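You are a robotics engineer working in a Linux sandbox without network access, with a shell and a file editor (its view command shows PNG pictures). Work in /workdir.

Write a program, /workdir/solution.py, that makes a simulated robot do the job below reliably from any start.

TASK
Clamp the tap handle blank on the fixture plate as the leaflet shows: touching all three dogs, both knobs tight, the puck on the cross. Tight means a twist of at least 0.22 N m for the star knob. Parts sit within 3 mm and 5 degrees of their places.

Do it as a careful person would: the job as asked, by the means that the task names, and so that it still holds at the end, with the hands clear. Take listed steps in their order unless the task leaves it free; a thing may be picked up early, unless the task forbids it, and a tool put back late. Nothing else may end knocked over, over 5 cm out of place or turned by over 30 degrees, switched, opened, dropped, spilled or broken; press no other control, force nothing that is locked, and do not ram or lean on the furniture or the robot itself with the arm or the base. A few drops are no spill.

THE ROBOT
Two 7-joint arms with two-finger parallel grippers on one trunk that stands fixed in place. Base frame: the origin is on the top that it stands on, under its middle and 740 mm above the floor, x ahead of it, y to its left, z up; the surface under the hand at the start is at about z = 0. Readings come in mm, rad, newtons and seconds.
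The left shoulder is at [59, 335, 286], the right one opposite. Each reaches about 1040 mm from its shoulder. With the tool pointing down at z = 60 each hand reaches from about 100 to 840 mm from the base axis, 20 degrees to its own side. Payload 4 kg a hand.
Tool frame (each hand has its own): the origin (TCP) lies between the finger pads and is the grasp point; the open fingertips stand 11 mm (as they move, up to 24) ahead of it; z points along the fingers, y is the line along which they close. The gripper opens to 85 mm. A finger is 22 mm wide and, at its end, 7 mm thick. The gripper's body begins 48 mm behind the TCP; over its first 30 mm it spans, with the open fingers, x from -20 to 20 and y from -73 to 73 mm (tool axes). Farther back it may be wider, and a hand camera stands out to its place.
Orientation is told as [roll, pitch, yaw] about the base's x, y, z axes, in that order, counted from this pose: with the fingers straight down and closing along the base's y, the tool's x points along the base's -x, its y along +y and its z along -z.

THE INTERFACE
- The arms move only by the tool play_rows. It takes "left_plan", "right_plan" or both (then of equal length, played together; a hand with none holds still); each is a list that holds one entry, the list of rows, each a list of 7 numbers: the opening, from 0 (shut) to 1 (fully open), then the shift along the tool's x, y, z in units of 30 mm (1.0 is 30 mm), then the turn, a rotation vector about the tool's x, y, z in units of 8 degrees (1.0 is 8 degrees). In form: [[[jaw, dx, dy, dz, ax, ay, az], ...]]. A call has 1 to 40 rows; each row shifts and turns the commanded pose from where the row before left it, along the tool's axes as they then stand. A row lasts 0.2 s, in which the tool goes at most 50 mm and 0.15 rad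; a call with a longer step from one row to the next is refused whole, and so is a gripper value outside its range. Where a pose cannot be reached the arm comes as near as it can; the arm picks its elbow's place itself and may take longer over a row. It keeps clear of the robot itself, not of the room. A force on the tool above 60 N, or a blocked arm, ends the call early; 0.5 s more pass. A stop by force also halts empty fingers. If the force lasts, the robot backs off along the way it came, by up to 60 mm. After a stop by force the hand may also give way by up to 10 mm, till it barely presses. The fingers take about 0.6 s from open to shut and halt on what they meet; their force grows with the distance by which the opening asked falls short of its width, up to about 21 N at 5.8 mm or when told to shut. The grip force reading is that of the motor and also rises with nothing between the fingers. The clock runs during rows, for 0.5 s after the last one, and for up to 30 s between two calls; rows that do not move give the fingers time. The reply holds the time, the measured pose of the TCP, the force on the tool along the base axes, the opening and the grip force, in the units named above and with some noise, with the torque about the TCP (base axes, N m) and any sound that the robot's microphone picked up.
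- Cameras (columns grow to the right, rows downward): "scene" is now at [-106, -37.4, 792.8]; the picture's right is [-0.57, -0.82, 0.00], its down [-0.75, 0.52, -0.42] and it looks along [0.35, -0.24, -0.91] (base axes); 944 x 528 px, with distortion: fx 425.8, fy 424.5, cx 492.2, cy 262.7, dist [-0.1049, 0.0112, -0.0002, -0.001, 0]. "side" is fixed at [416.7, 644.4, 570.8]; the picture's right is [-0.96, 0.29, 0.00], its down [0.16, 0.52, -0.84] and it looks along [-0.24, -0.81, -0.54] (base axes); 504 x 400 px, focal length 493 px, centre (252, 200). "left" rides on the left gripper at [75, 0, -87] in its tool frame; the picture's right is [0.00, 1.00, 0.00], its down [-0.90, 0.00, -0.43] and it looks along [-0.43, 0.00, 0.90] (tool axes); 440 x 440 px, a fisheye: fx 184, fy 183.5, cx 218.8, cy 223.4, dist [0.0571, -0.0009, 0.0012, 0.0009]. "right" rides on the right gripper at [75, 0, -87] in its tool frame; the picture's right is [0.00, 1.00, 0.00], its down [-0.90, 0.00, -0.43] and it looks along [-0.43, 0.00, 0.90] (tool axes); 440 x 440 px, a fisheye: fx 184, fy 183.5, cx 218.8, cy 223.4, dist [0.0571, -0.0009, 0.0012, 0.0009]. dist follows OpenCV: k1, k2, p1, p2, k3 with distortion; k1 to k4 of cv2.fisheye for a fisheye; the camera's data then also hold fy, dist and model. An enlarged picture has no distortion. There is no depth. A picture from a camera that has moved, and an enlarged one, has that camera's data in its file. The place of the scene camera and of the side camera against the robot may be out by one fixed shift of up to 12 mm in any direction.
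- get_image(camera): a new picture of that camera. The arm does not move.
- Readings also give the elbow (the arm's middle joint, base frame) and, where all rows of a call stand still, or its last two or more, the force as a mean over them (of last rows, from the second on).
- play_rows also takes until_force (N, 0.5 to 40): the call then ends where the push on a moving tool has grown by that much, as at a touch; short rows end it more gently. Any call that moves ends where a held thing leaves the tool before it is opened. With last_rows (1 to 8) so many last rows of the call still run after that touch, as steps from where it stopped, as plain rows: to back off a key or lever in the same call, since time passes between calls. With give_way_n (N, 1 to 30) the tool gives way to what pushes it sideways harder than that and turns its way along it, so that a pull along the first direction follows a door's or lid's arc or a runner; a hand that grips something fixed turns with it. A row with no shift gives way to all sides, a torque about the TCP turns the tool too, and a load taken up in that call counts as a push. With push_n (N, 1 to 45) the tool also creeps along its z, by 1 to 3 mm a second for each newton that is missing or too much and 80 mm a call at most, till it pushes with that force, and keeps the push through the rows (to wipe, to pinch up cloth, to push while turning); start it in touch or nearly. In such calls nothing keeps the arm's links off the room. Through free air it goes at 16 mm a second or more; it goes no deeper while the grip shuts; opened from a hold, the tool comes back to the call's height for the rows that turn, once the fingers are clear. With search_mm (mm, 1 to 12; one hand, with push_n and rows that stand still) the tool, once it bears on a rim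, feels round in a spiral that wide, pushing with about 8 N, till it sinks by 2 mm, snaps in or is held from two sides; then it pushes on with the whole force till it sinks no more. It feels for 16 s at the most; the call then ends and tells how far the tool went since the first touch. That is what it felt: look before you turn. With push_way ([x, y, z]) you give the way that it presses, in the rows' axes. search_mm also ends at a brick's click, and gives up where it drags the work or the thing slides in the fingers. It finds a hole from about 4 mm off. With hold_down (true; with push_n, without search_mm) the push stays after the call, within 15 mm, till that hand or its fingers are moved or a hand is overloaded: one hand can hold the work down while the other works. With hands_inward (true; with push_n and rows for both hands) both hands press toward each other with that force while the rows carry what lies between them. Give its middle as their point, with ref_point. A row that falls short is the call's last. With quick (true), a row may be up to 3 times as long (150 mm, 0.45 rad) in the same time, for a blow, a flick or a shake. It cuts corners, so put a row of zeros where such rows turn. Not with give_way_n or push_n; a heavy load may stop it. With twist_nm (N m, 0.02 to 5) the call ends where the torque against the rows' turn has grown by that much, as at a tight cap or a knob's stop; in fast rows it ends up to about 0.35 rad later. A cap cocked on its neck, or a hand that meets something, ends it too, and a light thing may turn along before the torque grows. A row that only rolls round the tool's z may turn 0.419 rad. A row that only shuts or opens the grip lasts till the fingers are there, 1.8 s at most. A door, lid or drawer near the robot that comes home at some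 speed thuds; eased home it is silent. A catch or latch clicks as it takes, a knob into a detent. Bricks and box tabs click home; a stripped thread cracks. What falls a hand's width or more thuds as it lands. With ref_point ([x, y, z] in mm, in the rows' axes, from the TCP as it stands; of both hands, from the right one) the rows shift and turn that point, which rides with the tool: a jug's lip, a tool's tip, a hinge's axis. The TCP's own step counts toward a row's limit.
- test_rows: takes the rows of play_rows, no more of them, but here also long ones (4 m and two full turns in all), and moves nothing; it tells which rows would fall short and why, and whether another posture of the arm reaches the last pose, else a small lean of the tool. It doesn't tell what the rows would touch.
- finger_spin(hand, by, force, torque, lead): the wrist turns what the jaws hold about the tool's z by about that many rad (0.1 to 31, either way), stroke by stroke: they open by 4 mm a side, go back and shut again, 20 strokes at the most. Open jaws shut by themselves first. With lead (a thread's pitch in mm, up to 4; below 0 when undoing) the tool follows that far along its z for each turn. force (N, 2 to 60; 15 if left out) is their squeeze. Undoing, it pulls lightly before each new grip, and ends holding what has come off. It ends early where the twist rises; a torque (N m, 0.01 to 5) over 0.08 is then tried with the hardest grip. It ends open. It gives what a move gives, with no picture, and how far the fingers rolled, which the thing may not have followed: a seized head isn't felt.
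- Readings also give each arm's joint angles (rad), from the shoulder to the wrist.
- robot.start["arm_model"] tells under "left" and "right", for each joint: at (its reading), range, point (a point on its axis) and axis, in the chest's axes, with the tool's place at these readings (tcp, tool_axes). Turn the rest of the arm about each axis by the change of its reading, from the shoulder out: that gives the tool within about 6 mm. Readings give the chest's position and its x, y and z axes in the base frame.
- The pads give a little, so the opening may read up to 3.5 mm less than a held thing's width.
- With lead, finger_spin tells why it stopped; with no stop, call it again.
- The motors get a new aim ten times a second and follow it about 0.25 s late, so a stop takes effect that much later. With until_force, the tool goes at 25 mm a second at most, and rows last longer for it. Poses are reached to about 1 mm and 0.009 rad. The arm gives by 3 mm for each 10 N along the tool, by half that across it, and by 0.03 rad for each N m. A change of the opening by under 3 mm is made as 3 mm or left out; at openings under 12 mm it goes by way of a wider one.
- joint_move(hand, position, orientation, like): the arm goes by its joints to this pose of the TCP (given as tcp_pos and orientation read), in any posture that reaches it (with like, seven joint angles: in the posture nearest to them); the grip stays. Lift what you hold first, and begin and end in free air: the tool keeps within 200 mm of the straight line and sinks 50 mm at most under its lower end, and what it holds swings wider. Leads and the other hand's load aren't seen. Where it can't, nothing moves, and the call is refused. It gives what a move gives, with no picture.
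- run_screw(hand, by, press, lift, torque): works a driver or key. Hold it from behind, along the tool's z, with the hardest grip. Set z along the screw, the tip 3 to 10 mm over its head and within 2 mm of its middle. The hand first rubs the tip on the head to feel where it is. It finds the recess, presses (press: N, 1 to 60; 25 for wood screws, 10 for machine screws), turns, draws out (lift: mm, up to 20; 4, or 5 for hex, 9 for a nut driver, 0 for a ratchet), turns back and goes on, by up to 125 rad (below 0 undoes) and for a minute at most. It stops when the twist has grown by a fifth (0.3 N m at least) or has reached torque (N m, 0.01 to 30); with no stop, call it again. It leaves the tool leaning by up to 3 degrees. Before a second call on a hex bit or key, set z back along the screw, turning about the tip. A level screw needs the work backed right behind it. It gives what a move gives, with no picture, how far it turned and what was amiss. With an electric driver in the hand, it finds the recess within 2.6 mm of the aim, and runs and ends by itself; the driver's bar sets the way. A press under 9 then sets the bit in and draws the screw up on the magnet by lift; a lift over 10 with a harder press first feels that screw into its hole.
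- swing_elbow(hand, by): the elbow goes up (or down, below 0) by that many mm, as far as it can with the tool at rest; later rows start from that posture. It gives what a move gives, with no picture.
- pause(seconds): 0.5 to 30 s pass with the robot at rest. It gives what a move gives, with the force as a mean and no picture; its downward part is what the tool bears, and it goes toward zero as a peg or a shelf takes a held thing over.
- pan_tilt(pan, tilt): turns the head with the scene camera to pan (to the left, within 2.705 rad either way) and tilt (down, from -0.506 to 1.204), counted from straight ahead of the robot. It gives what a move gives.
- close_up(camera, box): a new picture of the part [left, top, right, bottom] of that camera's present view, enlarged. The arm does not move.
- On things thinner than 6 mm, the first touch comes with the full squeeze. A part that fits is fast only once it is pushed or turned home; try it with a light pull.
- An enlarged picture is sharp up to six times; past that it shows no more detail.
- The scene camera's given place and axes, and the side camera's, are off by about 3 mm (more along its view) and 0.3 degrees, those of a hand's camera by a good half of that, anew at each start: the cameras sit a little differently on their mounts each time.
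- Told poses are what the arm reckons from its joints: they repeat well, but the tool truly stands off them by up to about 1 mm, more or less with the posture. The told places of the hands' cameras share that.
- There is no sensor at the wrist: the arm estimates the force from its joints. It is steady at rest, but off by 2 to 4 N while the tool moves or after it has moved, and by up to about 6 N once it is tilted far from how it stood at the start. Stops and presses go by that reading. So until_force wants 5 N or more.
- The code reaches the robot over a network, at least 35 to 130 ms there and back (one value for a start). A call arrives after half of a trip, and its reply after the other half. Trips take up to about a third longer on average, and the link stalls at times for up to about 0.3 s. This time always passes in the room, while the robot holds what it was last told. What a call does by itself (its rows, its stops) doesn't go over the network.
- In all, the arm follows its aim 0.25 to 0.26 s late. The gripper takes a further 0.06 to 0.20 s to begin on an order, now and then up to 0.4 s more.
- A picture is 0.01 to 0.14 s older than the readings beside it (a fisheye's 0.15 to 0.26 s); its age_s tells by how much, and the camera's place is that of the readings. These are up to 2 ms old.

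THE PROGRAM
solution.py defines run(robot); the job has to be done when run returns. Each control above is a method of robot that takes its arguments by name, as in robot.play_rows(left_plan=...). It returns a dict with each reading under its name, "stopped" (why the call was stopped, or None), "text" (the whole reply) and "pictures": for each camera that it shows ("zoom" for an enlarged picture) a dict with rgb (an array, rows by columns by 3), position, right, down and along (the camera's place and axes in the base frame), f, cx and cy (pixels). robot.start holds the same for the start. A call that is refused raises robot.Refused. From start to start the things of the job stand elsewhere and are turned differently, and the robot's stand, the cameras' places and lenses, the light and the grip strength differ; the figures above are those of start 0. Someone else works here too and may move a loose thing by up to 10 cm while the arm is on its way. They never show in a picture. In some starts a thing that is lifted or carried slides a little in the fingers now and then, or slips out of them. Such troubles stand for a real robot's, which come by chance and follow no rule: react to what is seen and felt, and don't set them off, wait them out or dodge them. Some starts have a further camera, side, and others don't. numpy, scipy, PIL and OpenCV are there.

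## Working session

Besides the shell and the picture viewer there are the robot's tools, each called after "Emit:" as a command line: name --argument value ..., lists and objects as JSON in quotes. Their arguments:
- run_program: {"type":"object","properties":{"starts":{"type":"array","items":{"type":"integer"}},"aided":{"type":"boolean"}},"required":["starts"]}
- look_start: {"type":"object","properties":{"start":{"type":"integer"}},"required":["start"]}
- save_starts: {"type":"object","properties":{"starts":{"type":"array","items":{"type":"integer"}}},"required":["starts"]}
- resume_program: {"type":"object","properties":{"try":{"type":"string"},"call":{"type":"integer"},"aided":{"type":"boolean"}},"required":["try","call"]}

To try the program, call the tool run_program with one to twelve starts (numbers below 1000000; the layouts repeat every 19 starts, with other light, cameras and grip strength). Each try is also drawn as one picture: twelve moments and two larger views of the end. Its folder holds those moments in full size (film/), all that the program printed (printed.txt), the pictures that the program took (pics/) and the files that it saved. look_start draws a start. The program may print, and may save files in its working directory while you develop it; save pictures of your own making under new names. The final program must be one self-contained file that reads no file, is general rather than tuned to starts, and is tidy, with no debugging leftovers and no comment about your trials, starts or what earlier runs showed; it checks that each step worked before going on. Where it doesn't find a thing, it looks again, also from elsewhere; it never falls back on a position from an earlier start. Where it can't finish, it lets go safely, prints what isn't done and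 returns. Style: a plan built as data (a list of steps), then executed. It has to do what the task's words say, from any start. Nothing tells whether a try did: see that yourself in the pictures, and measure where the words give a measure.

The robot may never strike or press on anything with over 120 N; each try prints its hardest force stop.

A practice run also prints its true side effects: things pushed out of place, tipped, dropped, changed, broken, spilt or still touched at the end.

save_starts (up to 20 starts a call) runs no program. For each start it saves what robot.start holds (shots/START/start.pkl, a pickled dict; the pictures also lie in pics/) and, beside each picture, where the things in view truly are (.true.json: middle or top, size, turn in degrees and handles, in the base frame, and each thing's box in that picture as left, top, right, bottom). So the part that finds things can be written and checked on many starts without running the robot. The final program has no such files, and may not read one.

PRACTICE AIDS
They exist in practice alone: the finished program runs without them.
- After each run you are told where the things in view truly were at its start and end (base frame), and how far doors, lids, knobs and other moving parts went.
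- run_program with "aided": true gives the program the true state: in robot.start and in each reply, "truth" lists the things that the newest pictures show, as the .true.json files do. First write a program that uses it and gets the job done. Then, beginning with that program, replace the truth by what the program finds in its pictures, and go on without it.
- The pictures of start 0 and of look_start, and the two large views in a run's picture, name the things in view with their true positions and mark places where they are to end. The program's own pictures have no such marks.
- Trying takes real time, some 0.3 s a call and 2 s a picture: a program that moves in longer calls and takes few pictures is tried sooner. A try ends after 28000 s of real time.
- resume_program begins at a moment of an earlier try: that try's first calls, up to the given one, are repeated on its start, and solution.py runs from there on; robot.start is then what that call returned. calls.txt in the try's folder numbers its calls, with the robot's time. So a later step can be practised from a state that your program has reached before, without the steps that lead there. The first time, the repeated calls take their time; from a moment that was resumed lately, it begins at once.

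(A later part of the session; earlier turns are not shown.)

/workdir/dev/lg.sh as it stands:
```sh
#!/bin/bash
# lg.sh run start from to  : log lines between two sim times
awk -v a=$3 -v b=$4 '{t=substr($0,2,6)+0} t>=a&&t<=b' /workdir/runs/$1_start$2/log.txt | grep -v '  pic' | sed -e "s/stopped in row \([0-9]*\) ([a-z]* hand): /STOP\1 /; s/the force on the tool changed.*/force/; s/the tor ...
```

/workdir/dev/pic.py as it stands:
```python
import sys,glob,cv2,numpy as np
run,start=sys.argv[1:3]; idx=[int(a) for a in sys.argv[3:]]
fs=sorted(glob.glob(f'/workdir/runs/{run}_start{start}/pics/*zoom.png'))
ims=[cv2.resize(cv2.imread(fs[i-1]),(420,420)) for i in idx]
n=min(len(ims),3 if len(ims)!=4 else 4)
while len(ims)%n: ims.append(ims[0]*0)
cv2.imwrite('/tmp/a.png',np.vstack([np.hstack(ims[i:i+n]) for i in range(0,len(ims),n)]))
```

View /tmp/a.png

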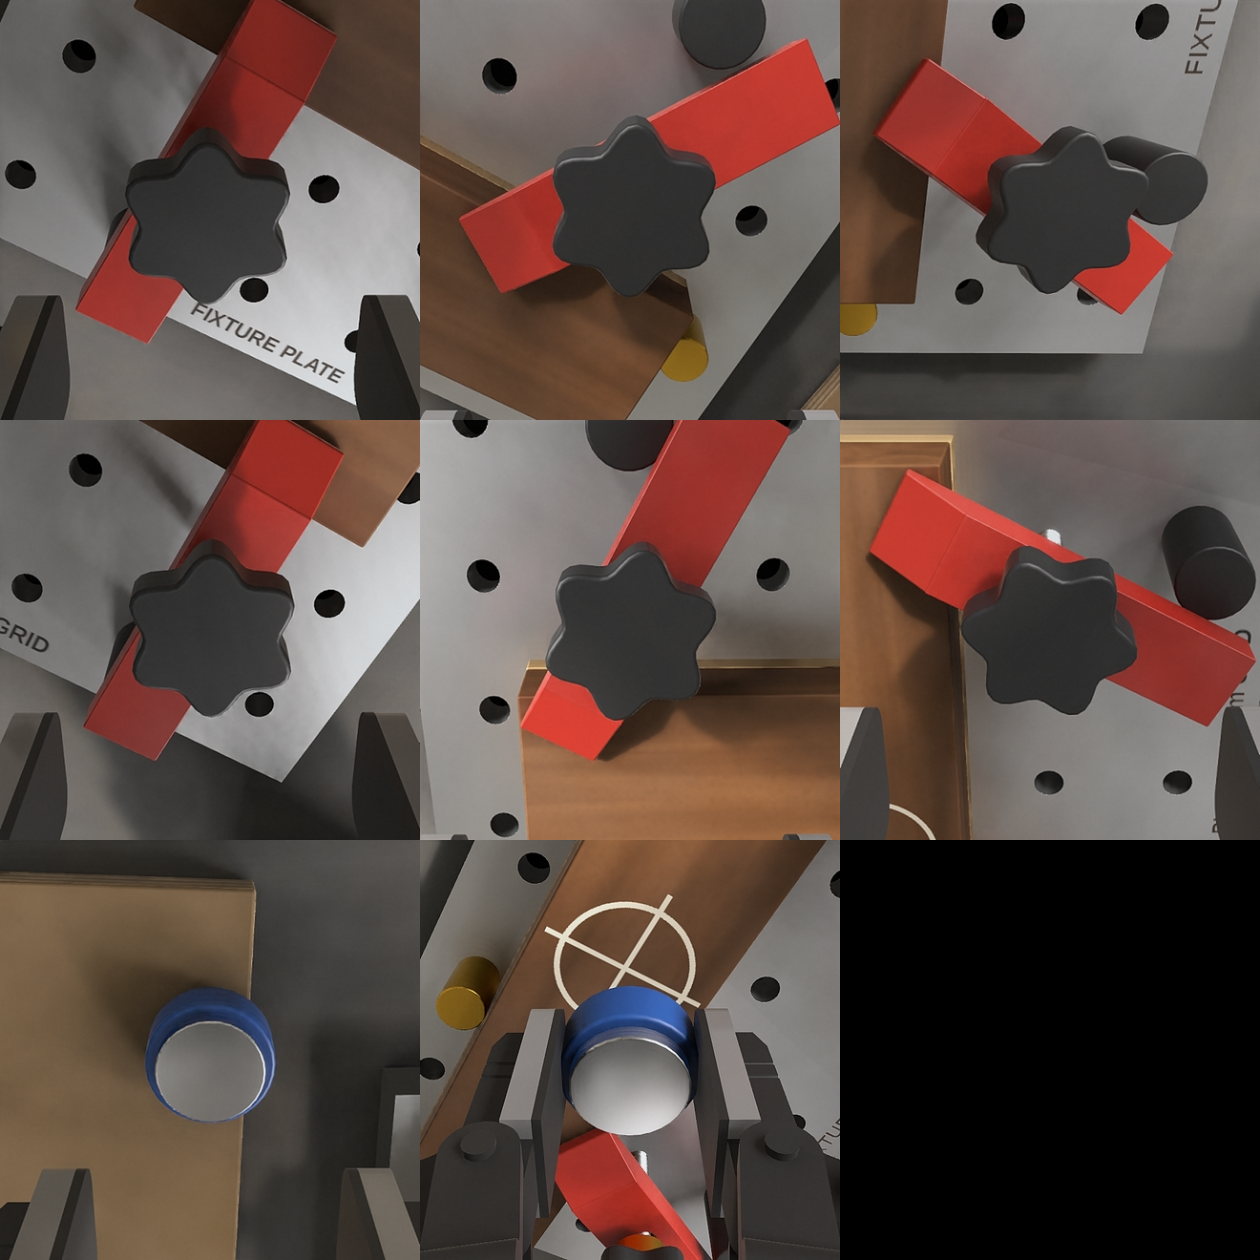

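```bash
cd /workdir; grep -E 'STEP|PICK|PARK|PRINT|found|LOCATE|GAPS|PINCH|SHOVE|REVIEW|SLIP|HOLD|LOWER' runs/027_start81/log.txt | awk '{t=substr($0,2,6)+0} t>=280&&t<=640' | sed 's/  */ /g' | cut -c1-200
```

```text
[ 290.1 c168] HOLD bar shift [0. 0. 0.] turn [0. 0. 0.] | old err [ 0.3 -0. 1.3] trueT0 yaw0.0 | new err [ 0.3 -0. 1.3] trueT0 yaw0.0 sup 0.66 0.69 pic 60
[ 296.8 c173] LOWER left 1.1 plate moved [1. 0.4] -0.1
[ 302.9 c179] found bar [ 228.8 -172.6 23.7] T0.0 h90.2 err [ 0.8 -0.6 -0.3] trueT0 yaw0.0 [0.72]
[ 302.9 c179] STEP put the strip at (-2.4, 34.9) cpu 27
[ 302.9 c179] PARK ['strip [ 292.6 -375.8 11.6] T6.0 h0.5', 'bar [ 232.4 -392.4 27.4] T0.0 h0.6']
[ 302.9 c179] PICK right bar [ 232.4 -392.4 27.4] T0.0 h0.6 cost 5.1 width 24 lean 16 16 to [228.3 -10.7 18. ]
[ 305.0 c181] REVIEW bar moved [-0.7 -0.5 -0. ] err [-0.3 -0.9 -0.6] trueT0 yaw-90.0 [0.39, 0.53, 0.69, 0.0, 0.0, 0.0, 0.0, 0.0, 0.0, 0.0, 0.0, 0.0] lost []
[ 318.2 c189] HOLD bar shift [0. 0. 0.] turn [0. 0. 0.] | old err [ 0.1 -0.3 -0.9] trueT0 yaw0.0 | new err [ 0.1 -0.3 -0.9] trueT0 yaw0.0 sup 0.58 0.59 pic 65
[ 325.1 c194] LOWER left -0.8 plate moved [-0.1 0.2] 0.05
[ 331.3 c200] found bar [228.9 -16.6 24.7] T0.0 h89.9 err [ 0.9 -0.6 0.7] trueT0 yaw0.0 [0.72]
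[ 331.3 c200] STEP put the strip at (-2.4, 34.9) cpu 27
[ 331.3 c200] PICK left strip [ 292.6 -375.8 11.6] T6.0 h0.5 cost 3.8 width 55 lean 10 8 to [ 301.5 -153.7 18. ]
[ 342.8 c203] REVIEW strip moved [-0.4 0.4 0. ] err [ -0.8 181.6 -14.4] trueT0 yaw0.0 [0.63, 0.41, 0.0, 0.0, 0.0, 0.0, 0.0, 0.0, 0.0, 0.0, 0.0, 0.0] lost []
[ 349.9 c206] PRINT Trouble with "put the strip at (-2.4, 34.9)": the fingers closed to 0 mm, which is not the width of the strip
[ 366.4 c215] found strip [ 402.7 -499.2 9.9] T0.0 h91.0 err [106.7 87.8 -16.1] trueT0 yaw1.0 [0.37]
[ 366.4 c215] STEP put the strip at (-2.4, 34.9) cpu 29
[ 366.4 c215] PARK ['strip [ 402.7 -499.2 9.9] T0.0 h91.0']
[ 366.4 c215] PRINT Trouble with "put the strip at (-2.4, 34.9)": there is no way to take the strip
[ 372.3 c221] found strip [ 402.5 -499.9 6.4] T0.0 h90.8 err [106.5 87.1 -19.6] trueT0 yaw1.0 [0.41]
[ 372.3 c221] STEP put the strip at (-2.4, 34.9) cpu 30
[ 372.3 c221] PARK ['strip [ 402.5 -499.9 6.4] T0.0 h90.8']
[ 372.3 c221] PRINT Trouble with "put the strip at (-2.4, 34.9)": there is no way to take the strip
[ 379.2 c227] found strip [ 296.7 -587.7 25.5] T0.0 h1.0 err [ 0.7 -0.7 -0.5] trueT0 yaw1.0 [0.71]
[ 379.2 c227] STEP put the strip at (-2.4, 34.9) cpu 31
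[ 379.2 c227] PICK right strip [ 296.7 -587.7 25.5] T0.0 h1.0 cost 4.1 width 55 lean 8 8 to [ 301.5 -153.7 18. ]
[ 382.0 c229] REVIEW strip moved [-0.6 0.3 0. ] err [ 0.1 -0.4 -0.5] trueT0 yaw1.0 [0.05, 0.0, 0.0, 0.0, 0.0, 0.0, 0.0, 0.0, 0.0, 0.0, 0.0, 0.83] lost []
[ 394.0 c236] HOLD strip shift [0. 0. 0.] turn [0. 0. 0.] | old err [ 0.2 0.4 -0.7] trueT1 yaw90.0 | new err [ 0.2 0.4 -0.7] trueT1 yaw90.0 sup 0.52 0.53 pic 80
[ 400.8 c241] LOWER left -0.4 plate moved [0.6 0.1] -0.01
[ 406.7 c247] found strip [ 302.5 -155.6 21.4] T0.0 h-89.7 err [ 0.5 -0.6 -0.6] trueT0 yaw90.0 [0.68]
[ 406.7 c247] STEP snug the strip at (-2.4, 34.9) cpu 31
[ 408.6 c249] LOCATE strip off [ 7.4 -3. ] 0.2 err [ 0.7 -0.9 -0. ] trueT0 yaw90.0 [0.8] pic 84
[ 408.6 c249] SHOVE (24, -27.5) 90
[ 421.2 c256] SHOVED plate[270,-150,35]y-90t0 dog[295,-14,22]y-133t0 dog[340,-105,22]y-15t0 dog[340,-240,22]y31t0 strip[305,-155,22]y90t0 blank[294,-500,34]y1t0
[ 421.2 c256] SHOVE (125, 0) 180
[ 432.9 c263] SHOVED plate[270,-150,35]y-90t0 dog[295,-14,22]y-136t0 dog[340,-105,22]y-16t0 dog[340,-240,22]y31t0 strip[304,-147,22]y90t0 blank[294,-500,34]y1t0
[ 432.9 c263] PINCH (22, 36.1, 21.0) 90
[ 444.7 c272] PINCHED plate[270,-150,35]y-90t0 dog[295,-14,22]y-136t0 dog[341,-105,22]y-15t0 dog[340,-240,22]y33t0 strip[305,-148,22]y90t0 blank[294,-500,34]y1t0
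[ 444.7 c272] STEP snug the strip at (-2.4, 34.9) cpu 31
[ 446.6 c274] LOCATE strip off [ 0.7 -0. ] 0.0 err [-0. -0.9 -0. ] trueT0 yaw90.0 [0.74] pic 88
[ 446.6 c274] STEP put the blank at (-2.4, 34.9) cpu 32
[ 446.6 c274] PICK right blank [ 293.2 -471. 34.2] T0.0 h0.6 cost 2.6 width 55 lean 16 16 to [ 301. -154.3 26. ]
[ 449.4 c276] REVIEW blank moved [ 0.9 -0.3 0. ] err [ 0.1 28.7 0.2] trueT0 yaw1.0 [0.08, 0.0, 0.0, 0.0, 0.0, 0.0, 0.0, 0.0, 0.0, 0.0, 0.0, 0.0] lost ['blank [ 294.1 -471.3 34.2] T0.0 h0.4']
[ 449.4 c276] PRINT Trouble with "put the blank at (-2.4, 34.9)": something has moved at the blank
[ 456.6 c282] found blank [ 294.1 -500.2 33.5] T0.0 h0.7 err [ 0.1 -0.2 -0.5] trueT0 yaw1.0 [0.63]
[ 456.6 c282] STEP put the blank at (-2.4, 34.9) cpu 33
[ 456.6 c282] PICK right blank [ 294.1 -500.2 33.5] T0.0 h0.7 cost 2.8 width 55 lean 16 16 to [ 301. -154.3 26. ]
[ 460.6 c284] REVIEW blank moved [0.5 0. 0. ] err [ 0.6 -0.2 -0.5] trueT0 yaw1.0 [0.0, 0.0, 0.0, 0.0, 0.0, 0.0, 0.0, 0.0, 0.0, 0.0, 0.0, 0.64] lost []
[ 472.7 c291] HOLD blank shift [0. 0. 0.] turn [0. 0. 0.] | old err [ 0.3 0.9 -0.8] trueT0 yaw91.0 | new err [ 0.3 0.9 -0.8] trueT0 yaw91.0 sup 0.51 0.51 pic 94
[ 479.4 c296] LOWER left -0.2 plate moved [1. 0.2] -0.12
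[ 485.0 c302] found blank [ 302. -154.1 35.7] T0.0 h-89.5 err [-0. -0.1 -2.3] trueT0 yaw91.0 [0.69]
[ 485.0 c302] STEP snug the blank at (-2.4, 34.9) cpu 34
[ 486.8 c304] LOCATE blank off [ 7. -2.3] 0.5 err [ 1.4 -1. -0. ] trueT0 yaw91.0 [0.62] pic 98
[ 486.8 c304] SHOVE (24, -27.5) 90
[ 499.1 c311] SHOVED plate[270,-150,35]y-90t0 dog[295,-14,22]y-136t0 dog[341,-105,22]y-15t1 dog[340,-240,22]y33t0 strip[305,-148,22]y90t0 blank[305,-154,38]y90t0
[ 499.1 c311] SHOVE (125, 0) 180
[ 510.7 c318] SHOVED plate[270,-150,35]y-90t0 dog[295,-14,22]y-136t1 dog[340,-105,22]y-15t0 dog[340,-240,22]y33t0 strip[305,-147,22]y90t0 blank[305,-147,38]y90t0
[ 510.7 c318] PINCH (22, 36.1, 21.0) 90
[ 521.3 c325] PINCHED plate[270,-150,35]y-90t0 dog[295,-14,22]y-134t0 dog[340,-105,22]y-13t0 dog[340,-240,22]y34t0 strip[305,-147,22]y90t0 blank[305,-147,38]y90t0
[ 521.3 c325] STEP snug the blank at (-2.4, 34.9) cpu 34
[ 523.1 c327] LOCATE blank off [-1.1 -0.3] 0.2 err [ 0.5 -0.2 -0. ] trueT0 yaw90.0 [0.53] pic 102
[ 527.3 c333] GAPS blank [0.43, 0.42, 0.21] pic 105 dog tilts ['0', '0', '0']
[ 527.3 c333] STEP put the post at (-90, -65) cpu 34
[ 527.3 c333] PARK ['bar [229.1 -17.3 24.7] T0.0 h89.9']
[ 527.3 c333] PICK right bar [229.1 -17.3 24.7] T0.0 h89.9 cost 4.6 width 24 lean 0 0 to [228.3 -20.2 18. ]
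[ 532.5 c335] REVIEW bar moved [-0.5 0.9 -0. ] err [ 0.6 -0.4 0.7] trueT0 yaw0.0 [0.49, 0.0, 0.0, 0.0, 0.0, 0.06, 0.0, 0.0, 0.0, 0.68, 0.64, 0.4] lost []
[ 546.5 c342] HOLD bar shift [0. 0. 0.] turn [0. 0. 0.] | old err [-0.4 0.4 1.2] trueT0 yaw-180.0 | new err [-0.4 0.4 1.2] trueT0 yaw-180.0 sup 0.6 0.61 pic 107
[ 553.2 c347] LOWER left 0.8 plate moved [-0.3 0.4] -0.11
[ 558.0 c353] found bar [228.1 -16.7 23.7] T0.0 h-90.3 err [ 1.1 -0.7 -0.3] trueT0 yaw180.0 [0.74]
[ 558.0 c353] STEP put the post at (-90, -65) cpu 35
[ 558.0 c353] PARK ['bar [228.1 -16.7 23.7] T0.0 h-90.3']
[ 558.0 c353] PICK right bar [228.1 -16.7 23.7] T0.0 h-90.3 cost 2.0 width 24 lean 8 8 to [228.2 -19.8 18. ]
[ 560.1 c355] REVIEW bar moved [ 0. -0. 0.] err [ 1.1 -0.7 -0.3] trueT0 yaw180.0 [0.0, 0.0, 0.0, 0.0, 0.0, 0.47, 0.0, 0.0, 0.38, 0.52, 0.31, 0.67] lost []
[ 569.3 c362] HOLD bar shift [0. 0. 0.] turn [0. 0. 0.] | old err [ 0.3 -0.8 -0.3] trueT1 yaw180.0 | new err [ 0.3 -0.8 -0.3] trueT1 yaw180.0 sup 0.47 0.58 pic 112
[ 576.0 c367] LOWER left 0.1 plate moved [-0.4 -0.3] -0.05
[ 581.1 c373] found bar [228.3 -14.9 24. ] T0.0 h-89.8 err [ 0.3 -0.9 0. ] trueT0 yaw-180.0 [0.74]
[ 581.1 c373] STEP put the post at (-90, -65) cpu 35
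[ 581.1 c373] PARK ['bar [228.3 -14.9 24. ] T0.0 h-89.8']
[ 581.1 c373] PICK right bar [228.3 -14.9 24. ] T0.0 h-89.8 cost 2.0 width 24 lean 8 8 to [228. -20. 18.]
[ 583.1 c375] REVIEW bar moved [ 0.2 -0.1 0. ] err [ 0.5 -0.9 0. ] trueT0 yaw-180.0 [0.0, 0.0, 0.0, 0.0, 0.0, 0.41, 0.0, 0.0, 0.33, 0.3, 0.17, 0.68] lost []
[ 592.1 c382] HOLD bar shift [0. 0. 0.] turn [0. 0. 0.] | old err [-0.4 -1.3 -0.1] trueT0 yaw-180.0 | new err [-0.4 -1.3 -0.1] trueT0 yaw-180.0 sup 0.53 0.5 pic 117
[ 599.0 c387] LOWER left -0.1 plate moved [ 0.4 -0.4] 0.07
[ 604.3 c393] found bar [229.1 -15.2 24. ] T0.0 h-90.0 err [ 1.1 -1.2 0. ] trueT0 yaw-180.0 [0.74]
[ 604.3 c393] STEP put the post at (-90, -65) cpu 36
[ 604.3 c393] PARK ['bar [229.1 -15.2 24. ] T0.0 h-90.0']
[ 604.3 c393] PICK right bar [229.1 -15.2 24. ] T0.0 h-90.0 cost 2.0 width 24 lean 8 8 to [228.2 -20.5 18. ]
[ 606.4 c395] REVIEW bar moved [0.1 0. 0. ] err [ 1.2 -1.2 0. ] trueT0 yaw-180.0 [0.0, 0.0, 0.0, 0.0, 0.0, 0.41, 0.0, 0.0, 0.46, 0.38, 0.25, 0.71] lost []
[ 615.5 c402] HOLD bar shift [0. 0. 0.] turn [0. 0. 0.] | old err [ 0.4 -1. -0.3] trueT0 yaw-180.0 | new err [ 0.4 -1. -0.3] trueT0 yaw-180.0 sup 0.45 0.53 pic 122
[ 622.2 c407] LOWER left 0.2 plate moved [0.1 0. ] 0.03
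[ 628.7 c413] found bar [228.6 -15.9 24.5] T0.0 h-90.1 err [ 0.6 -0.9 0.5] trueT0 yaw180.0 [0.6]
[ 628.7 c413] STEP put the post at (-90, -65) cpu 36
[ 628.7 c413] PARK ['bar [228.6 -15.9 24.5] T0.0 h-90.1']
[ 628.7 c413] PICK left bar [228.6 -15.9 24.5] T0.0 h-90.1 cost 2.7 width 24 lean 8 8 to [228.2 -20.5 18. ]
[ 638.7 c416] REVIEW bar moved [ 0.2 0.7 -0. ] err [ 0.8 -0.2 0.5] trueT0 yaw180.0 [0.53, 0.0, 0.0, 0.0, 0.0, 0.07, 0.0, 0.0, 0.0, 0.41, 0.16, 0.7] lost []
```

```bash
cd /workdir; grep -E 'STEP|PICK|PARK|PRINT|found|LOCATE|GAPS|PINCH|SHOVE|REVIEW|SLIP|HOLD|SEAT' runs/027_start90/log.txt | awk '{t=substr($0,2,6)+0} t>=800&&t<=1560' | sed 's/  */ /g; s/0\.0, //g' | cut -c1-170
```

```text
[ 809.3 c473] HOLD knob shift [0. 0. 0.] turn [0. 0. 0.] | old err [-0.1 -0.1 -0.4] trueT1 yaw105.0 | new err [-0.1 -0.1 -0.4] trueT1 yaw105.0 sup 0.56 0.6 pic 125
[ 813.2 c477] SEAT True knob err [ 0.2 -0.4 -0.6] trueT1 yaw104.0
[ 817.8 c482] NOT found
[ 824.6 c488] NOT found
[ 830.0 c492] NOT found
[ 847.2 c506] NOT found
[ 852.0 c507] NOT found
[ 861.3 c513] NOT found
[ 867.5 c517] NOT found
[ 875.9 c520] NOT found
[ 883.2 c522] NOT found
[ 895.5 c528] NOT found
[ 902.1 c532] NOT found
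[ 910.8 c538] NOT found
[ 915.9 c542] NOT found
[ 928.7 c549] NOT found
[ 934.8 c553] NOT found
[ 943.2 c559] NOT found
[ 959.0 c564] NOT found
[ 975.1 c571] NOT found
[ 980.0 c575] NOT found
[ 987.6 c581] NOT found
[ 993.9 c585] NOT found
[1006.9 c592] NOT found
[1012.1 c596] NOT found
[1019.4 c599] NOT found
[1019.4 c599] NOT found
[1019.4 c599] PRINT Trouble with "put the knob at (-90, -20)": not found: knob
[1030.9 c612] NOT found
[1035.4 c613] NOT found
[1044.5 c619] NOT found
[1050.5 c623] NOT found
[1058.6 c626] NOT found
[1069.2 c630] NOT found
[1077.9 c636] NOT found
[1083.8 c640] NOT found
[1094.7 c646] NOT found
[1105.1 c650] NOT found
[1114.0 c656] found knob [ 333.1 -162.4 51.2] T0.0 h39.5 err [ 0.1 0.6 -9.8] trueT180 yaw-140.0 [0.13]
[1114.0 c656] STEP put the knob at (-90, -20) cpu 74
[1114.0 c656] PICK left knob [391.7 321.6 23.5] T0.0 h-12.2 cost 1.8 width 37.5 lean 0 0 to [358.3 -93.6 69. ]
[1118.0 c658] REVIEW knob moved [ 0.3 -0.2 0. ] err [-0.1 0.3 -0.5] trueT0 yaw-12.0 [0.62, 0.0] lost []
[1130.2 c665] HOLD knob shift [0. 0. 0.] turn [0. 0. 0.] | old err [-0.4 0.7 0.4] trueT0 yaw-15.0 | new err [-0.4 0.7 0.4] trueT0 yaw-15.0 sup 0.56 0.6 pic 217
[1136.1 c671] SEAT True knob err [-0.4 0.3 0.3] trueT1 yaw-15.0
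[1140.5 c676] found knob [ 353.2 -108.9 75.6] T56.9 h-57.8 err [-0.8 0.1 -0.4] trueT58 yaw-15.0 [0.09]
[1140.5 c676] STEP put the knob at (-90, -20) cpu 75
[1140.5 c676] PARK ['knob [ 332.9 -161.9 51.2] T0.0 h39.5', 'knob [ 353.2 -108.9 75.6] T56.9 h-57.8']
[1140.5 c676] PICK left knob [ 332.9 -161.9 51.2] T0.0 h39.5 cost 3.1 width 37.5 lean 15 5 to [261.2 -43.4 21.1]
[1143.0 c678] REVIEW knob moved [-1.1 -1.2 0. ] err [-1.2 -0.1 -9.8] trueT180 yaw-140.0 [0.02, 0.08, 0.03, 0.11, 0.5, 0.14] lost []
[1154.2 c685] HOLD knob shift [0. 0. 0.] turn [0. 0. 0.] | old err [ 2.2 -0.9 -9.4] trueT160 yaw165.0 | new err [ 2.2 -0.9 -9.4] trueT160 yaw165.0 sup 0.49 0.5 pic 222
[1166.7 c696] found knob [257.3 -39.7 19.4] T0.0 h44.5 err [ -0.7 0.3 -10.6] trueT180 yaw165.0 [0.73]
[1166.7 c696] STEP put the knob at (-90, -20) cpu 77
[1166.7 c696] PARK ['knob [ 351.7 -106.2 75.6] T56.9 h-57.8', 'knob [257.3 -39.7 19.4] T0.0 h44.5']
[1166.7 c696] PICK left knob [ 351.7 -106.2 75.6] T56.9 h-57.8 cost 3.9 width 37.5 lean 25 25 to [312. -20.1 21.1]
[1171.0 c698] REVIEW knob moved [ 0.5 -2.6 0. ] err [-1.8 0.2 -0.4] trueT58 yaw-15.0 [0.02, 0.09, 0.06, 0.08, 0.67, 0.42] lost []
[1182.7 c705] HOLD knob shift [0. 0. 0.] turn [0. 0. 0.] | old err [-1.4 0.5 -0.7] trueT21 yaw-77.0 | new err [-1.4 0.5 -0.7] trueT21 yaw-77.0 sup 0.68 0.68 pic 227
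[1195.6 c716] found knob [310.9 -19.9 30.2] T0.0 h104.9 err [-1.1 0.1 0.2] trueT0 yaw-75.0 [0.61]
[1195.6 c716] STEP put the knob at (-90, -20) cpu 78
[1195.6 c716] PICK left knob [254.5 -40.5 19.4] T0.0 h45.8 cost 1.0 width 37.5 lean 0 0 to [355.1 -88.9 69. ]
[1198.2 c718] REVIEW knob moved [2.5 1.1 0. ] err [ -1. 0.5 -10.6] trueT180 yaw165.0 [0.17, 0.03, 0.54, 0.42] lost []
[1208.4 c725] HOLD knob shift [0. 0. 0.] turn [0. 0. 0.] | old err [-0.3 -0.5 -9.8] trueT180 yaw165.0 | new err [-0.3 -0.5 -9.8] trueT180 yaw165.0 sup 0.48 0.51 pic 232
[1212.3 c729] SEAT True knob err [-0.3 0.1 -9.2] trueT180 yaw165.0
[1216.5 c734] NOT found
[1222.6 c740] found knob [279.7 -57.1 32. ] T47.6 h-139.3 err [-0.3 -0.1 0. ] trueT48 yaw-40.0 [0.65]
[1222.6 c740] STEP put the knob at (-90, -20) cpu 80
[1222.6 c740] PICK left knob [312.8 -18.1 30.2] T0.0 h105.3 cost 10.6 width 37.5 lean 0 0 to [357.6 -86.7 69. ]
[1226.4 c742] REVIEW knob moved [-2.1 -2.2 0. ] err [-1.2 -0.3 0.2] trueT0 yaw-75.0 [0.01, 0.01, 0.01, 0.58, 0.49] lost []
[1237.6 c749] HOLD knob shift [0. 0. 0.] turn [0. 0. 0.] | old err [0.1 0.3 0.4] trueT0 yaw-133.0 | new err [0.1 0.3 0.4] trueT0 yaw-133.0 sup 0.53 0.53 pic 240
[1240.5 c752] SEAT True knob err [-0.2 0.2 1.3] trueT0 yaw-135.0
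[1245.0 c757] found knob [360.1 -85.5 81.8] T0.0 h164.7 err [-0.9 0.5 0.8] trueT0 yaw-135.0 [0.61]
[1245.0 c757] STEP put the knob at (90, -20) cpu 81
[1245.0 c757] PARK ['knob [283.3 -53.6 32. ] T47.6 h-141.0']
[1245.0 c757] PICK right knob [283.3 -53.6 32. ] T47.6 h-141.0 cost 6.0 width 37.5 lean 25 30 to [257.7 -34.3 18. ]
[1255.3 c760] REVIEW knob moved [-1.1 -1.2 0. ] err [2.2 2.2 0. ] trueT48 yaw-40.0 [0.06, 0.27, 0.07, 0.0] lost ['knob [282.2 -54.8 32. ] T47.6 h-140.6']
[1255.3 c760] PRINT Trouble with "put the knob at (90, -20)": something has moved at the knob
[1262.2 c766] found knob [279.5 -57.7 32.2] T47.9 h-139.6 err [-0.5 -0.7 0.2] trueT48 yaw-40.0 [0.6]
[1262.2 c766] STEP put the knob at (90, -20) cpu 82
[1262.2 c766] PARK ['knob [279.5 -57.7 32.2] T47.9 h-139.6']
[1262.2 c766] PICK right knob [279.5 -57.7 32.2] T47.9 h-139.6 cost 6.7 width 37.5 lean 25 30 to [257.7 -34.3 18. ]
[1266.5 c768] REVIEW knob moved [0.5 0.2 0. ] err [ 0. -0.4 0.2] trueT48 yaw-40.0 [0.26, 0.52, 0.56] lost []
[1280.4 c776] HOLD knob shift [0. 0. 0.] turn [0. 0. 0.] | old err [-0.3 -0.7 0.2] trueT1 yaw-16.0 | new err [-0.3 -0.7 0.2] trueT1 yaw-16.0 sup 0.62 0.61 pic 249
[1293.6 c787] found knob [258.5 -34.6 30.4] T0.0 h-135.1 err [-0.5 0.4 0.4] trueT0 yaw-15.0 [0.63]
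[1293.6 c787] STEP put the knob at (90, -20) cpu 83
[1293.6 c787] PICK right knob [258.5 -34.6 30.4] T0.0 h-135.1 cost 1.1 width 37.5 lean 0 0 to [186.8 -38.7 69. ]
[1295.2 c789] REVIEW knob moved [0.1 0.1 0. ] err [-0.4 0.5 0.4] trueT0 yaw-15.0 [0.36, 0.54, 0.64] lost []
[1305.2 c796] HOLD knob shift [0. 0. 0.] turn [0. 0. 0.] | old err [-0.3 0.1 0.7] trueT1 yaw-15.0 | new err [-0.3 0.1 0.7] trueT1 yaw-15.0 sup 0.57 0.57 pic 254
[1309.2 c800] SEAT True knob err [ 0.5 -0.2 0.8] trueT1 yaw-15.0
[1313.5 c805] found knob [186.3 -38.9 79.9] T0.0 h-134.1 err [-0.7 0.1 -1.1] trueT0 yaw-14.0 [0.6]
[1313.5 c805] STEP snug the blank at (-2.4, 34.9) cpu 84
[1315.2 c807] LOCATE blank off [ 2.5 -0.2] 0.2 err [-1.6 0.9 -0. ] trueT0 yaw-15.0 [0.43] pic 258
[1315.2 c807] SHOVE (24, -27.5) 90
[1327.0 c815] SHOVED plate[269,-82,35]y165t0 dog[392,-141,22]y-28t0 dog[293,-161,22]y-27t0 dog[163,-126,22]y-143t0 strip[261,-116,22]y-15t0 blank[261,-116,38]y-15t0
[1327.0 c815] SHOVE (125, 0) 180
[1339.1 c822] SHOVED plate[269,-82,35]y165t0 dog[393,-141,22]y-27t0 dog[293,-161,22]y-27t0 dog[163,-126,22]y-143t0 strip[262,-116,22]y-15t0 blank[262,-116,38]y-15t0
[1339.1 c822] PINCH (22, 36.1, 21.0) 90
[1353.5 c832] PINCHED plate[269,-82,35]y165t0 dog[393,-141,22]y-28t0 dog[293,-162,22]y-28t1 dog[163,-126,22]y-146t0 strip[262,-116,22]y-15t0 blank[262,-116,38]y-15t0
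[1353.5 c832] STEP snug the blank at (-2.4, 34.9) cpu 84
[1354.9 c834] LOCATE blank off [-0.8 0.6] 0.1 err [ 0.5 -1. -0. ] trueT0 yaw-15.0 [0.47] pic 262
[1360.0 c840] GAPS blank [0.11, 0.34, 0.4] pic 265 dog tilts ['0', '1', '0']
[1360.0 c840] STEP square the bar at (-90, -20) cpu 84
[1362.0 c842] LOCATE bar off [-0.1 0.7] 0.1 err [-1.5 0.5 -0. ] trueT0 yaw165.0 [0.55] pic 266
[1362.0 c842] STEP square the bar at (90, -20) cpu 84
[1364.7 c844] LOCATE bar off [1. 0.4] 0.6 err [ 0.1 -0.7 -0. ] trueT0 yaw165.0 [0.5] pic 267
[1364.7 c844] STEP tighten the knob at (-90, -20) cpu 85
[1369.4 c846] REVIEW knob moved [-0.7 1.2 0. ] err [-1.5 1. 0.8] trueT0 yaw-135.0 [0.1, 0.17, 0.26, 0.12, 0.16, 0.5, 0.0] lost []
[1501.1 c898] found knob [359.8 -85. 73.1] T0.0 h-115.9 err [-1.2 -0. 0.1] trueT0 yaw-116.0 [0.59]
[1501.1 c898] STEP tighten the knob at (90, -20) cpu 85
[1506.0 c900] REVIEW knob moved [ 0.1 1.4 -0. ] err [-0.7 1. -1.1] trueT0 yaw-25.0 [0.09, 0.07, 0.06, 0.09, 0.59, 0.0] lost ['bar [188.1 -35.7 56. ] T0.0 h-104.6']
[1506.0 c900] PRINT Trouble with "tighten the knob at (90, -20)": something has moved at the knob
[1512.8 c906] NOT found
[1531.6 c922] NOT found
[1538.6 c928] found bar [186.4 -35.2 54.2] T0.0 h75.7 err [-1.6 -0.2 -1.8] trueT0 yaw166.0 [0.33]
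[1538.6 c928] STEP put the bar at (90, -20) cpu 91
[1538.6 c928] PARK ['bar [186.4 -35.2 54.2] T0.0 h75.7']
[1538.6 c928] PRINT Trouble with "put the bar at (90, -20)": there is no way to take the bar
[1545.7 c934] found bar [189. -29.6 55.8] T0.0 h75.6 err [ 1. 5.4 -0.2] trueT0 yaw166.0 [0.32]
[1545.7 c934] STEP put the bar at (90, -20) cpu 92
[1545.7 c934] PARK ['bar [189. -29.6 55.8] T0.0 h75.6']
[1545.7 c934] PRINT Trouble with "put the bar at (90, -20)": there is no way to take the bar
[1552.3 c940] NOT found
```

```bash
cd /workdir; dev/lg.sh 027 90 800 818 210 | sed 's/ j \[[^]]*\]//'; dev/lg.sh 027 90 1127 1141 210 | sed 's/ j \[[^]]*\]//'; grep -n "pic 12[5-9]\|pic 21[7-9]\|pic 220\|pic 27[0-4] " runs/027_start90/log.txt | cut -c1-90; python dev/pic.py 027 90 125 126 127 128 217 218 219 220 271
```

```text
[801.3 c468] L 6 jaw 47 UF7.0 -> [356.7 187.7 45.1] [0. 0.1 -85.4] F [0.2 0.8 2.8] Tz 0.07 w 47.2 
[802.8 c469] L 1 jaw 0 -> [356.8 187.9 45.1] [0.1 0.1 -85.4] F [0.1 2.3 1.5] Tz 0.14 w 37.5 
[804.3 c470] L 4 jaw 0 UF12 -> [356.9 188.1 60.4] [0.1 0. -85.4] F [1.2 1.3 -0.8] Tz -0.03 w 37.5 
[805.5 c471] L 3 jaw 0 -> [356.8 188.2 122.] [0. 0. -85.4] F [1.3 0.8 1.1] Tz -0.14 w 37.5 
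[809.3 c472] L 16 jaw 0 -> [358.3 -90.9 121.9] [0.1 0.2 164.9] F [1.6 1.5 0.9] Tz 0.04 w 37.5 
[809.3 c473] HOLD knob shift [0. 0. 0.] turn [0. 0. 0.] | old err [-0.1 -0.1 -0.4] trueT1 yaw105.0 | new err [-0.1 -0.1 -0.4] trueT1 yaw105.0 sup 0.56 0.6 pic 125
[810.8 c475] L 2 jaw 0 -> [358.4 -93.7 122.2] [0.1 0.2 165.] F [1.8 2.2 0.1] Tz -0.05 w 37.5 
[812.2 c476] L 4 jaw 0 UF7.0 -> [357.7 -93.2 106.7] [-0.3 -0.4 164.5] F [2.1 2.4 2.] Tz 0.12 w 37.5 
[813.2 c477] L 2 jaw 0 -> [357.6 -93.2 107.7] [0.1 0.2 164.5] F [2.5 2.7 1.3] Tz 0.1 w 37.5 
[813.2 c477] SEAT True knob err [0.2 -0.4 -0.6] trueT1 yaw104.0
[814.2 c478] L 1 jaw 47 -> [357.6 -93.2 107.8] [0.1 0.2 164.5] F [2.4 2.5 1.7] Tz 0.1 w 46.4 
[814.2 c478] INSPECT knob [358.2 -93.4 80.9] T0.0 h164.5 {'expected': np.True_}
[815.5 c479] L 3 jaw 47 -> [332. -100.5 179.5] [0.1 0.2 164.6] F [-1.1 1.4 0.9] Tz -0.04 w 46.4 
[817.8 c481] L 8 jaw 47 -> [337.5 -53. 179.] [-0.1 0.1 -149.7] F [1.1 0.1 0.4] Tz -0.04 w 46.4 
[817.8 c482] identify 0.08 knob [338.1 -67.4 77.6] T52.1 h-106.8
[817.8 c482] NOT found
[817.8 c482] HANDVIEW [358.2 -93.4 20.] 149.5570634535977
[1130.2 c664] L 13 jaw 0 -> [358.3 -93.3 121.1] [-0.1 0. 164.8] F [0. 2.3 0.9] Tz -0.15 w 37.5 
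[1130.2 c665] HOLD knob shift [0. 0. 0.] turn [0. 0. 0.] | old err [-0.4 0.7 0.4] trueT0 yaw-15.0 | new err [-0.4 0.7 0.4] trueT0 yaw-15.0 sup 0.56 0.6 pic 217
[1131.6 c667] L 2 jaw 0 -> [358.5 -93.3 121.4] [-0.1 0. 164.8] F [0. 2.3 0.6] Tz -0.12 w 37.5 
[1133.0 c668] L 4 jaw 0 UF7.0 -> [357.5 -93.3 107.] [-0.1 0. 164.8] F [0.5 1.1 2.7] Tz 0.13 w 37.5 
[1134.0 c669] L 2 jaw 0 -> [357.9 -92.2 108.3] [0. 0. 164.8] F [0.9 0.6 1.7] Tz 0.02 w 37.5 
[1135.0 c670] L 2 jaw 0 -> [357.8 -93.8 107.3] [-0.1 0. 164.8] F [1.1 1.1 0.3] Tz -0.18 w 37.5 
[1136.1 c671] L 2 jaw 0 -> [358.3 -92.4 108.] [0.5 0.1 164.8] F [1.2 1.1 0.2] Tz 0.04 w 37.5 
[1136.1 c671] SEAT True knob err [-0.4 0.3 0.3] trueT1 yaw-15.0
[1137.1 c672] L 1 jaw 47 -> [358.4 -92.5 108.1] [0.5 0.1 164.8] F [1.1 1. 0.7] Tz 0.04 w 46.4 
[1137.1 c672] INSPECT knob [358.6 -92.6 80.8] T0.0 h164.8 {'expected': np.True_}
[1138.5 c673] L 4 jaw 47 -> [336. -92.7 179.1] [-0.1 -0.3 179.7] F [2.2 1.6 1.] Tz -0.08 w 46.4 
[1140.5 c675] L 6 jaw 47 -> [306.4 -59.4 180.4] [15.1 1.6 -149.7] F [1.2 0.2 -0.4] Tz -0.1 w 46.4 
[1140.5 c676] identify 0.52 knob [353.2 -108.9 75.6] T56.9 h-57.8
[1140.5 c676] found knob [353.2 -108.9 75.6] T56.9 h-57.8 err [-0.8 0.1 -0.4] trueT58 yaw-15.0 [0.09]
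[1140.5 c676] STEP put the knob at (-90, -20) cpu 75
[1140.5 c676] PARK ['knob [332.9 -161.9 51.2] T0.0 h39.5', 'knob [353.2 -108.9 75.6] T56.9 h-57.8']
[1140.5 c676] PICK left knob [332.9 -161.9 51.2] T0.0 h39.5 cost 3.1 width 37.5 lean 15 5 to [261.2 -43.4 21.1]
673:[ 809.3 c473]    pic 125 {'camera': 'left', 'box': [148, 179, 289, 324]}
674:[ 809.3 c473]  HOLD knob shift [0. 0. 0.] turn [0. 0. 0.] | old err [-0.1 -0.1 -0.4] t
675:[ 809.3 c474]    pic 126 {'camera': 'left', 'box': [114, 125, 323, 337]}
683:[ 815.5 c480]    pic 127 {'camera': 'left', 'box': [159, 149, 253, 243]}
685:[ 817.8 c482]    pic 128 {'camera': 'left', 'box': [213, 173, 302, 263]}
690:[ 819.9 c484]    pic 129 {'camera': 'left', 'box': [133, 113, 306, 290]}
986:[1130.2 c665]    pic 217 {'camera': 'left', 'box': [148, 180, 289, 323]}
987:[1130.2 c665]  HOLD knob shift [0. 0. 0.] turn [0. 0. 0.] | old err [-0.4  0.7  0.4] t
988:[1130.2 c666]    pic 218 {'camera': 'left', 'box': [114, 126, 324, 338]}
998:[1138.5 c674]    pic 219 {'camera': 'left', 'box': [171, 149, 266, 244]}
1000:[1140.5 c676]    pic 220 {'camera': 'left', 'box': [198, 147, 287, 236]}
1310:[1501.1 c898]    pic 270 {'camera': 'right', 'box': [106, 144, 196, 239]}
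1314:[1506.0 c900]    pic 271 {'camera': 'right', 'box': [171, 172, 267, 268]}
1319:[1508.4 c902]    pic 272 {'camera': 'right', 'box': [132, 114, 305, 290]}
1322:[1510.7 c904]    pic 273 {'camera': 'right', 'box': [117, 115, 243, 240]}
1324:[1512.8 c906]    pic 274 {'camera': 'right', 'box': [166, 198, 271, 305]}
```

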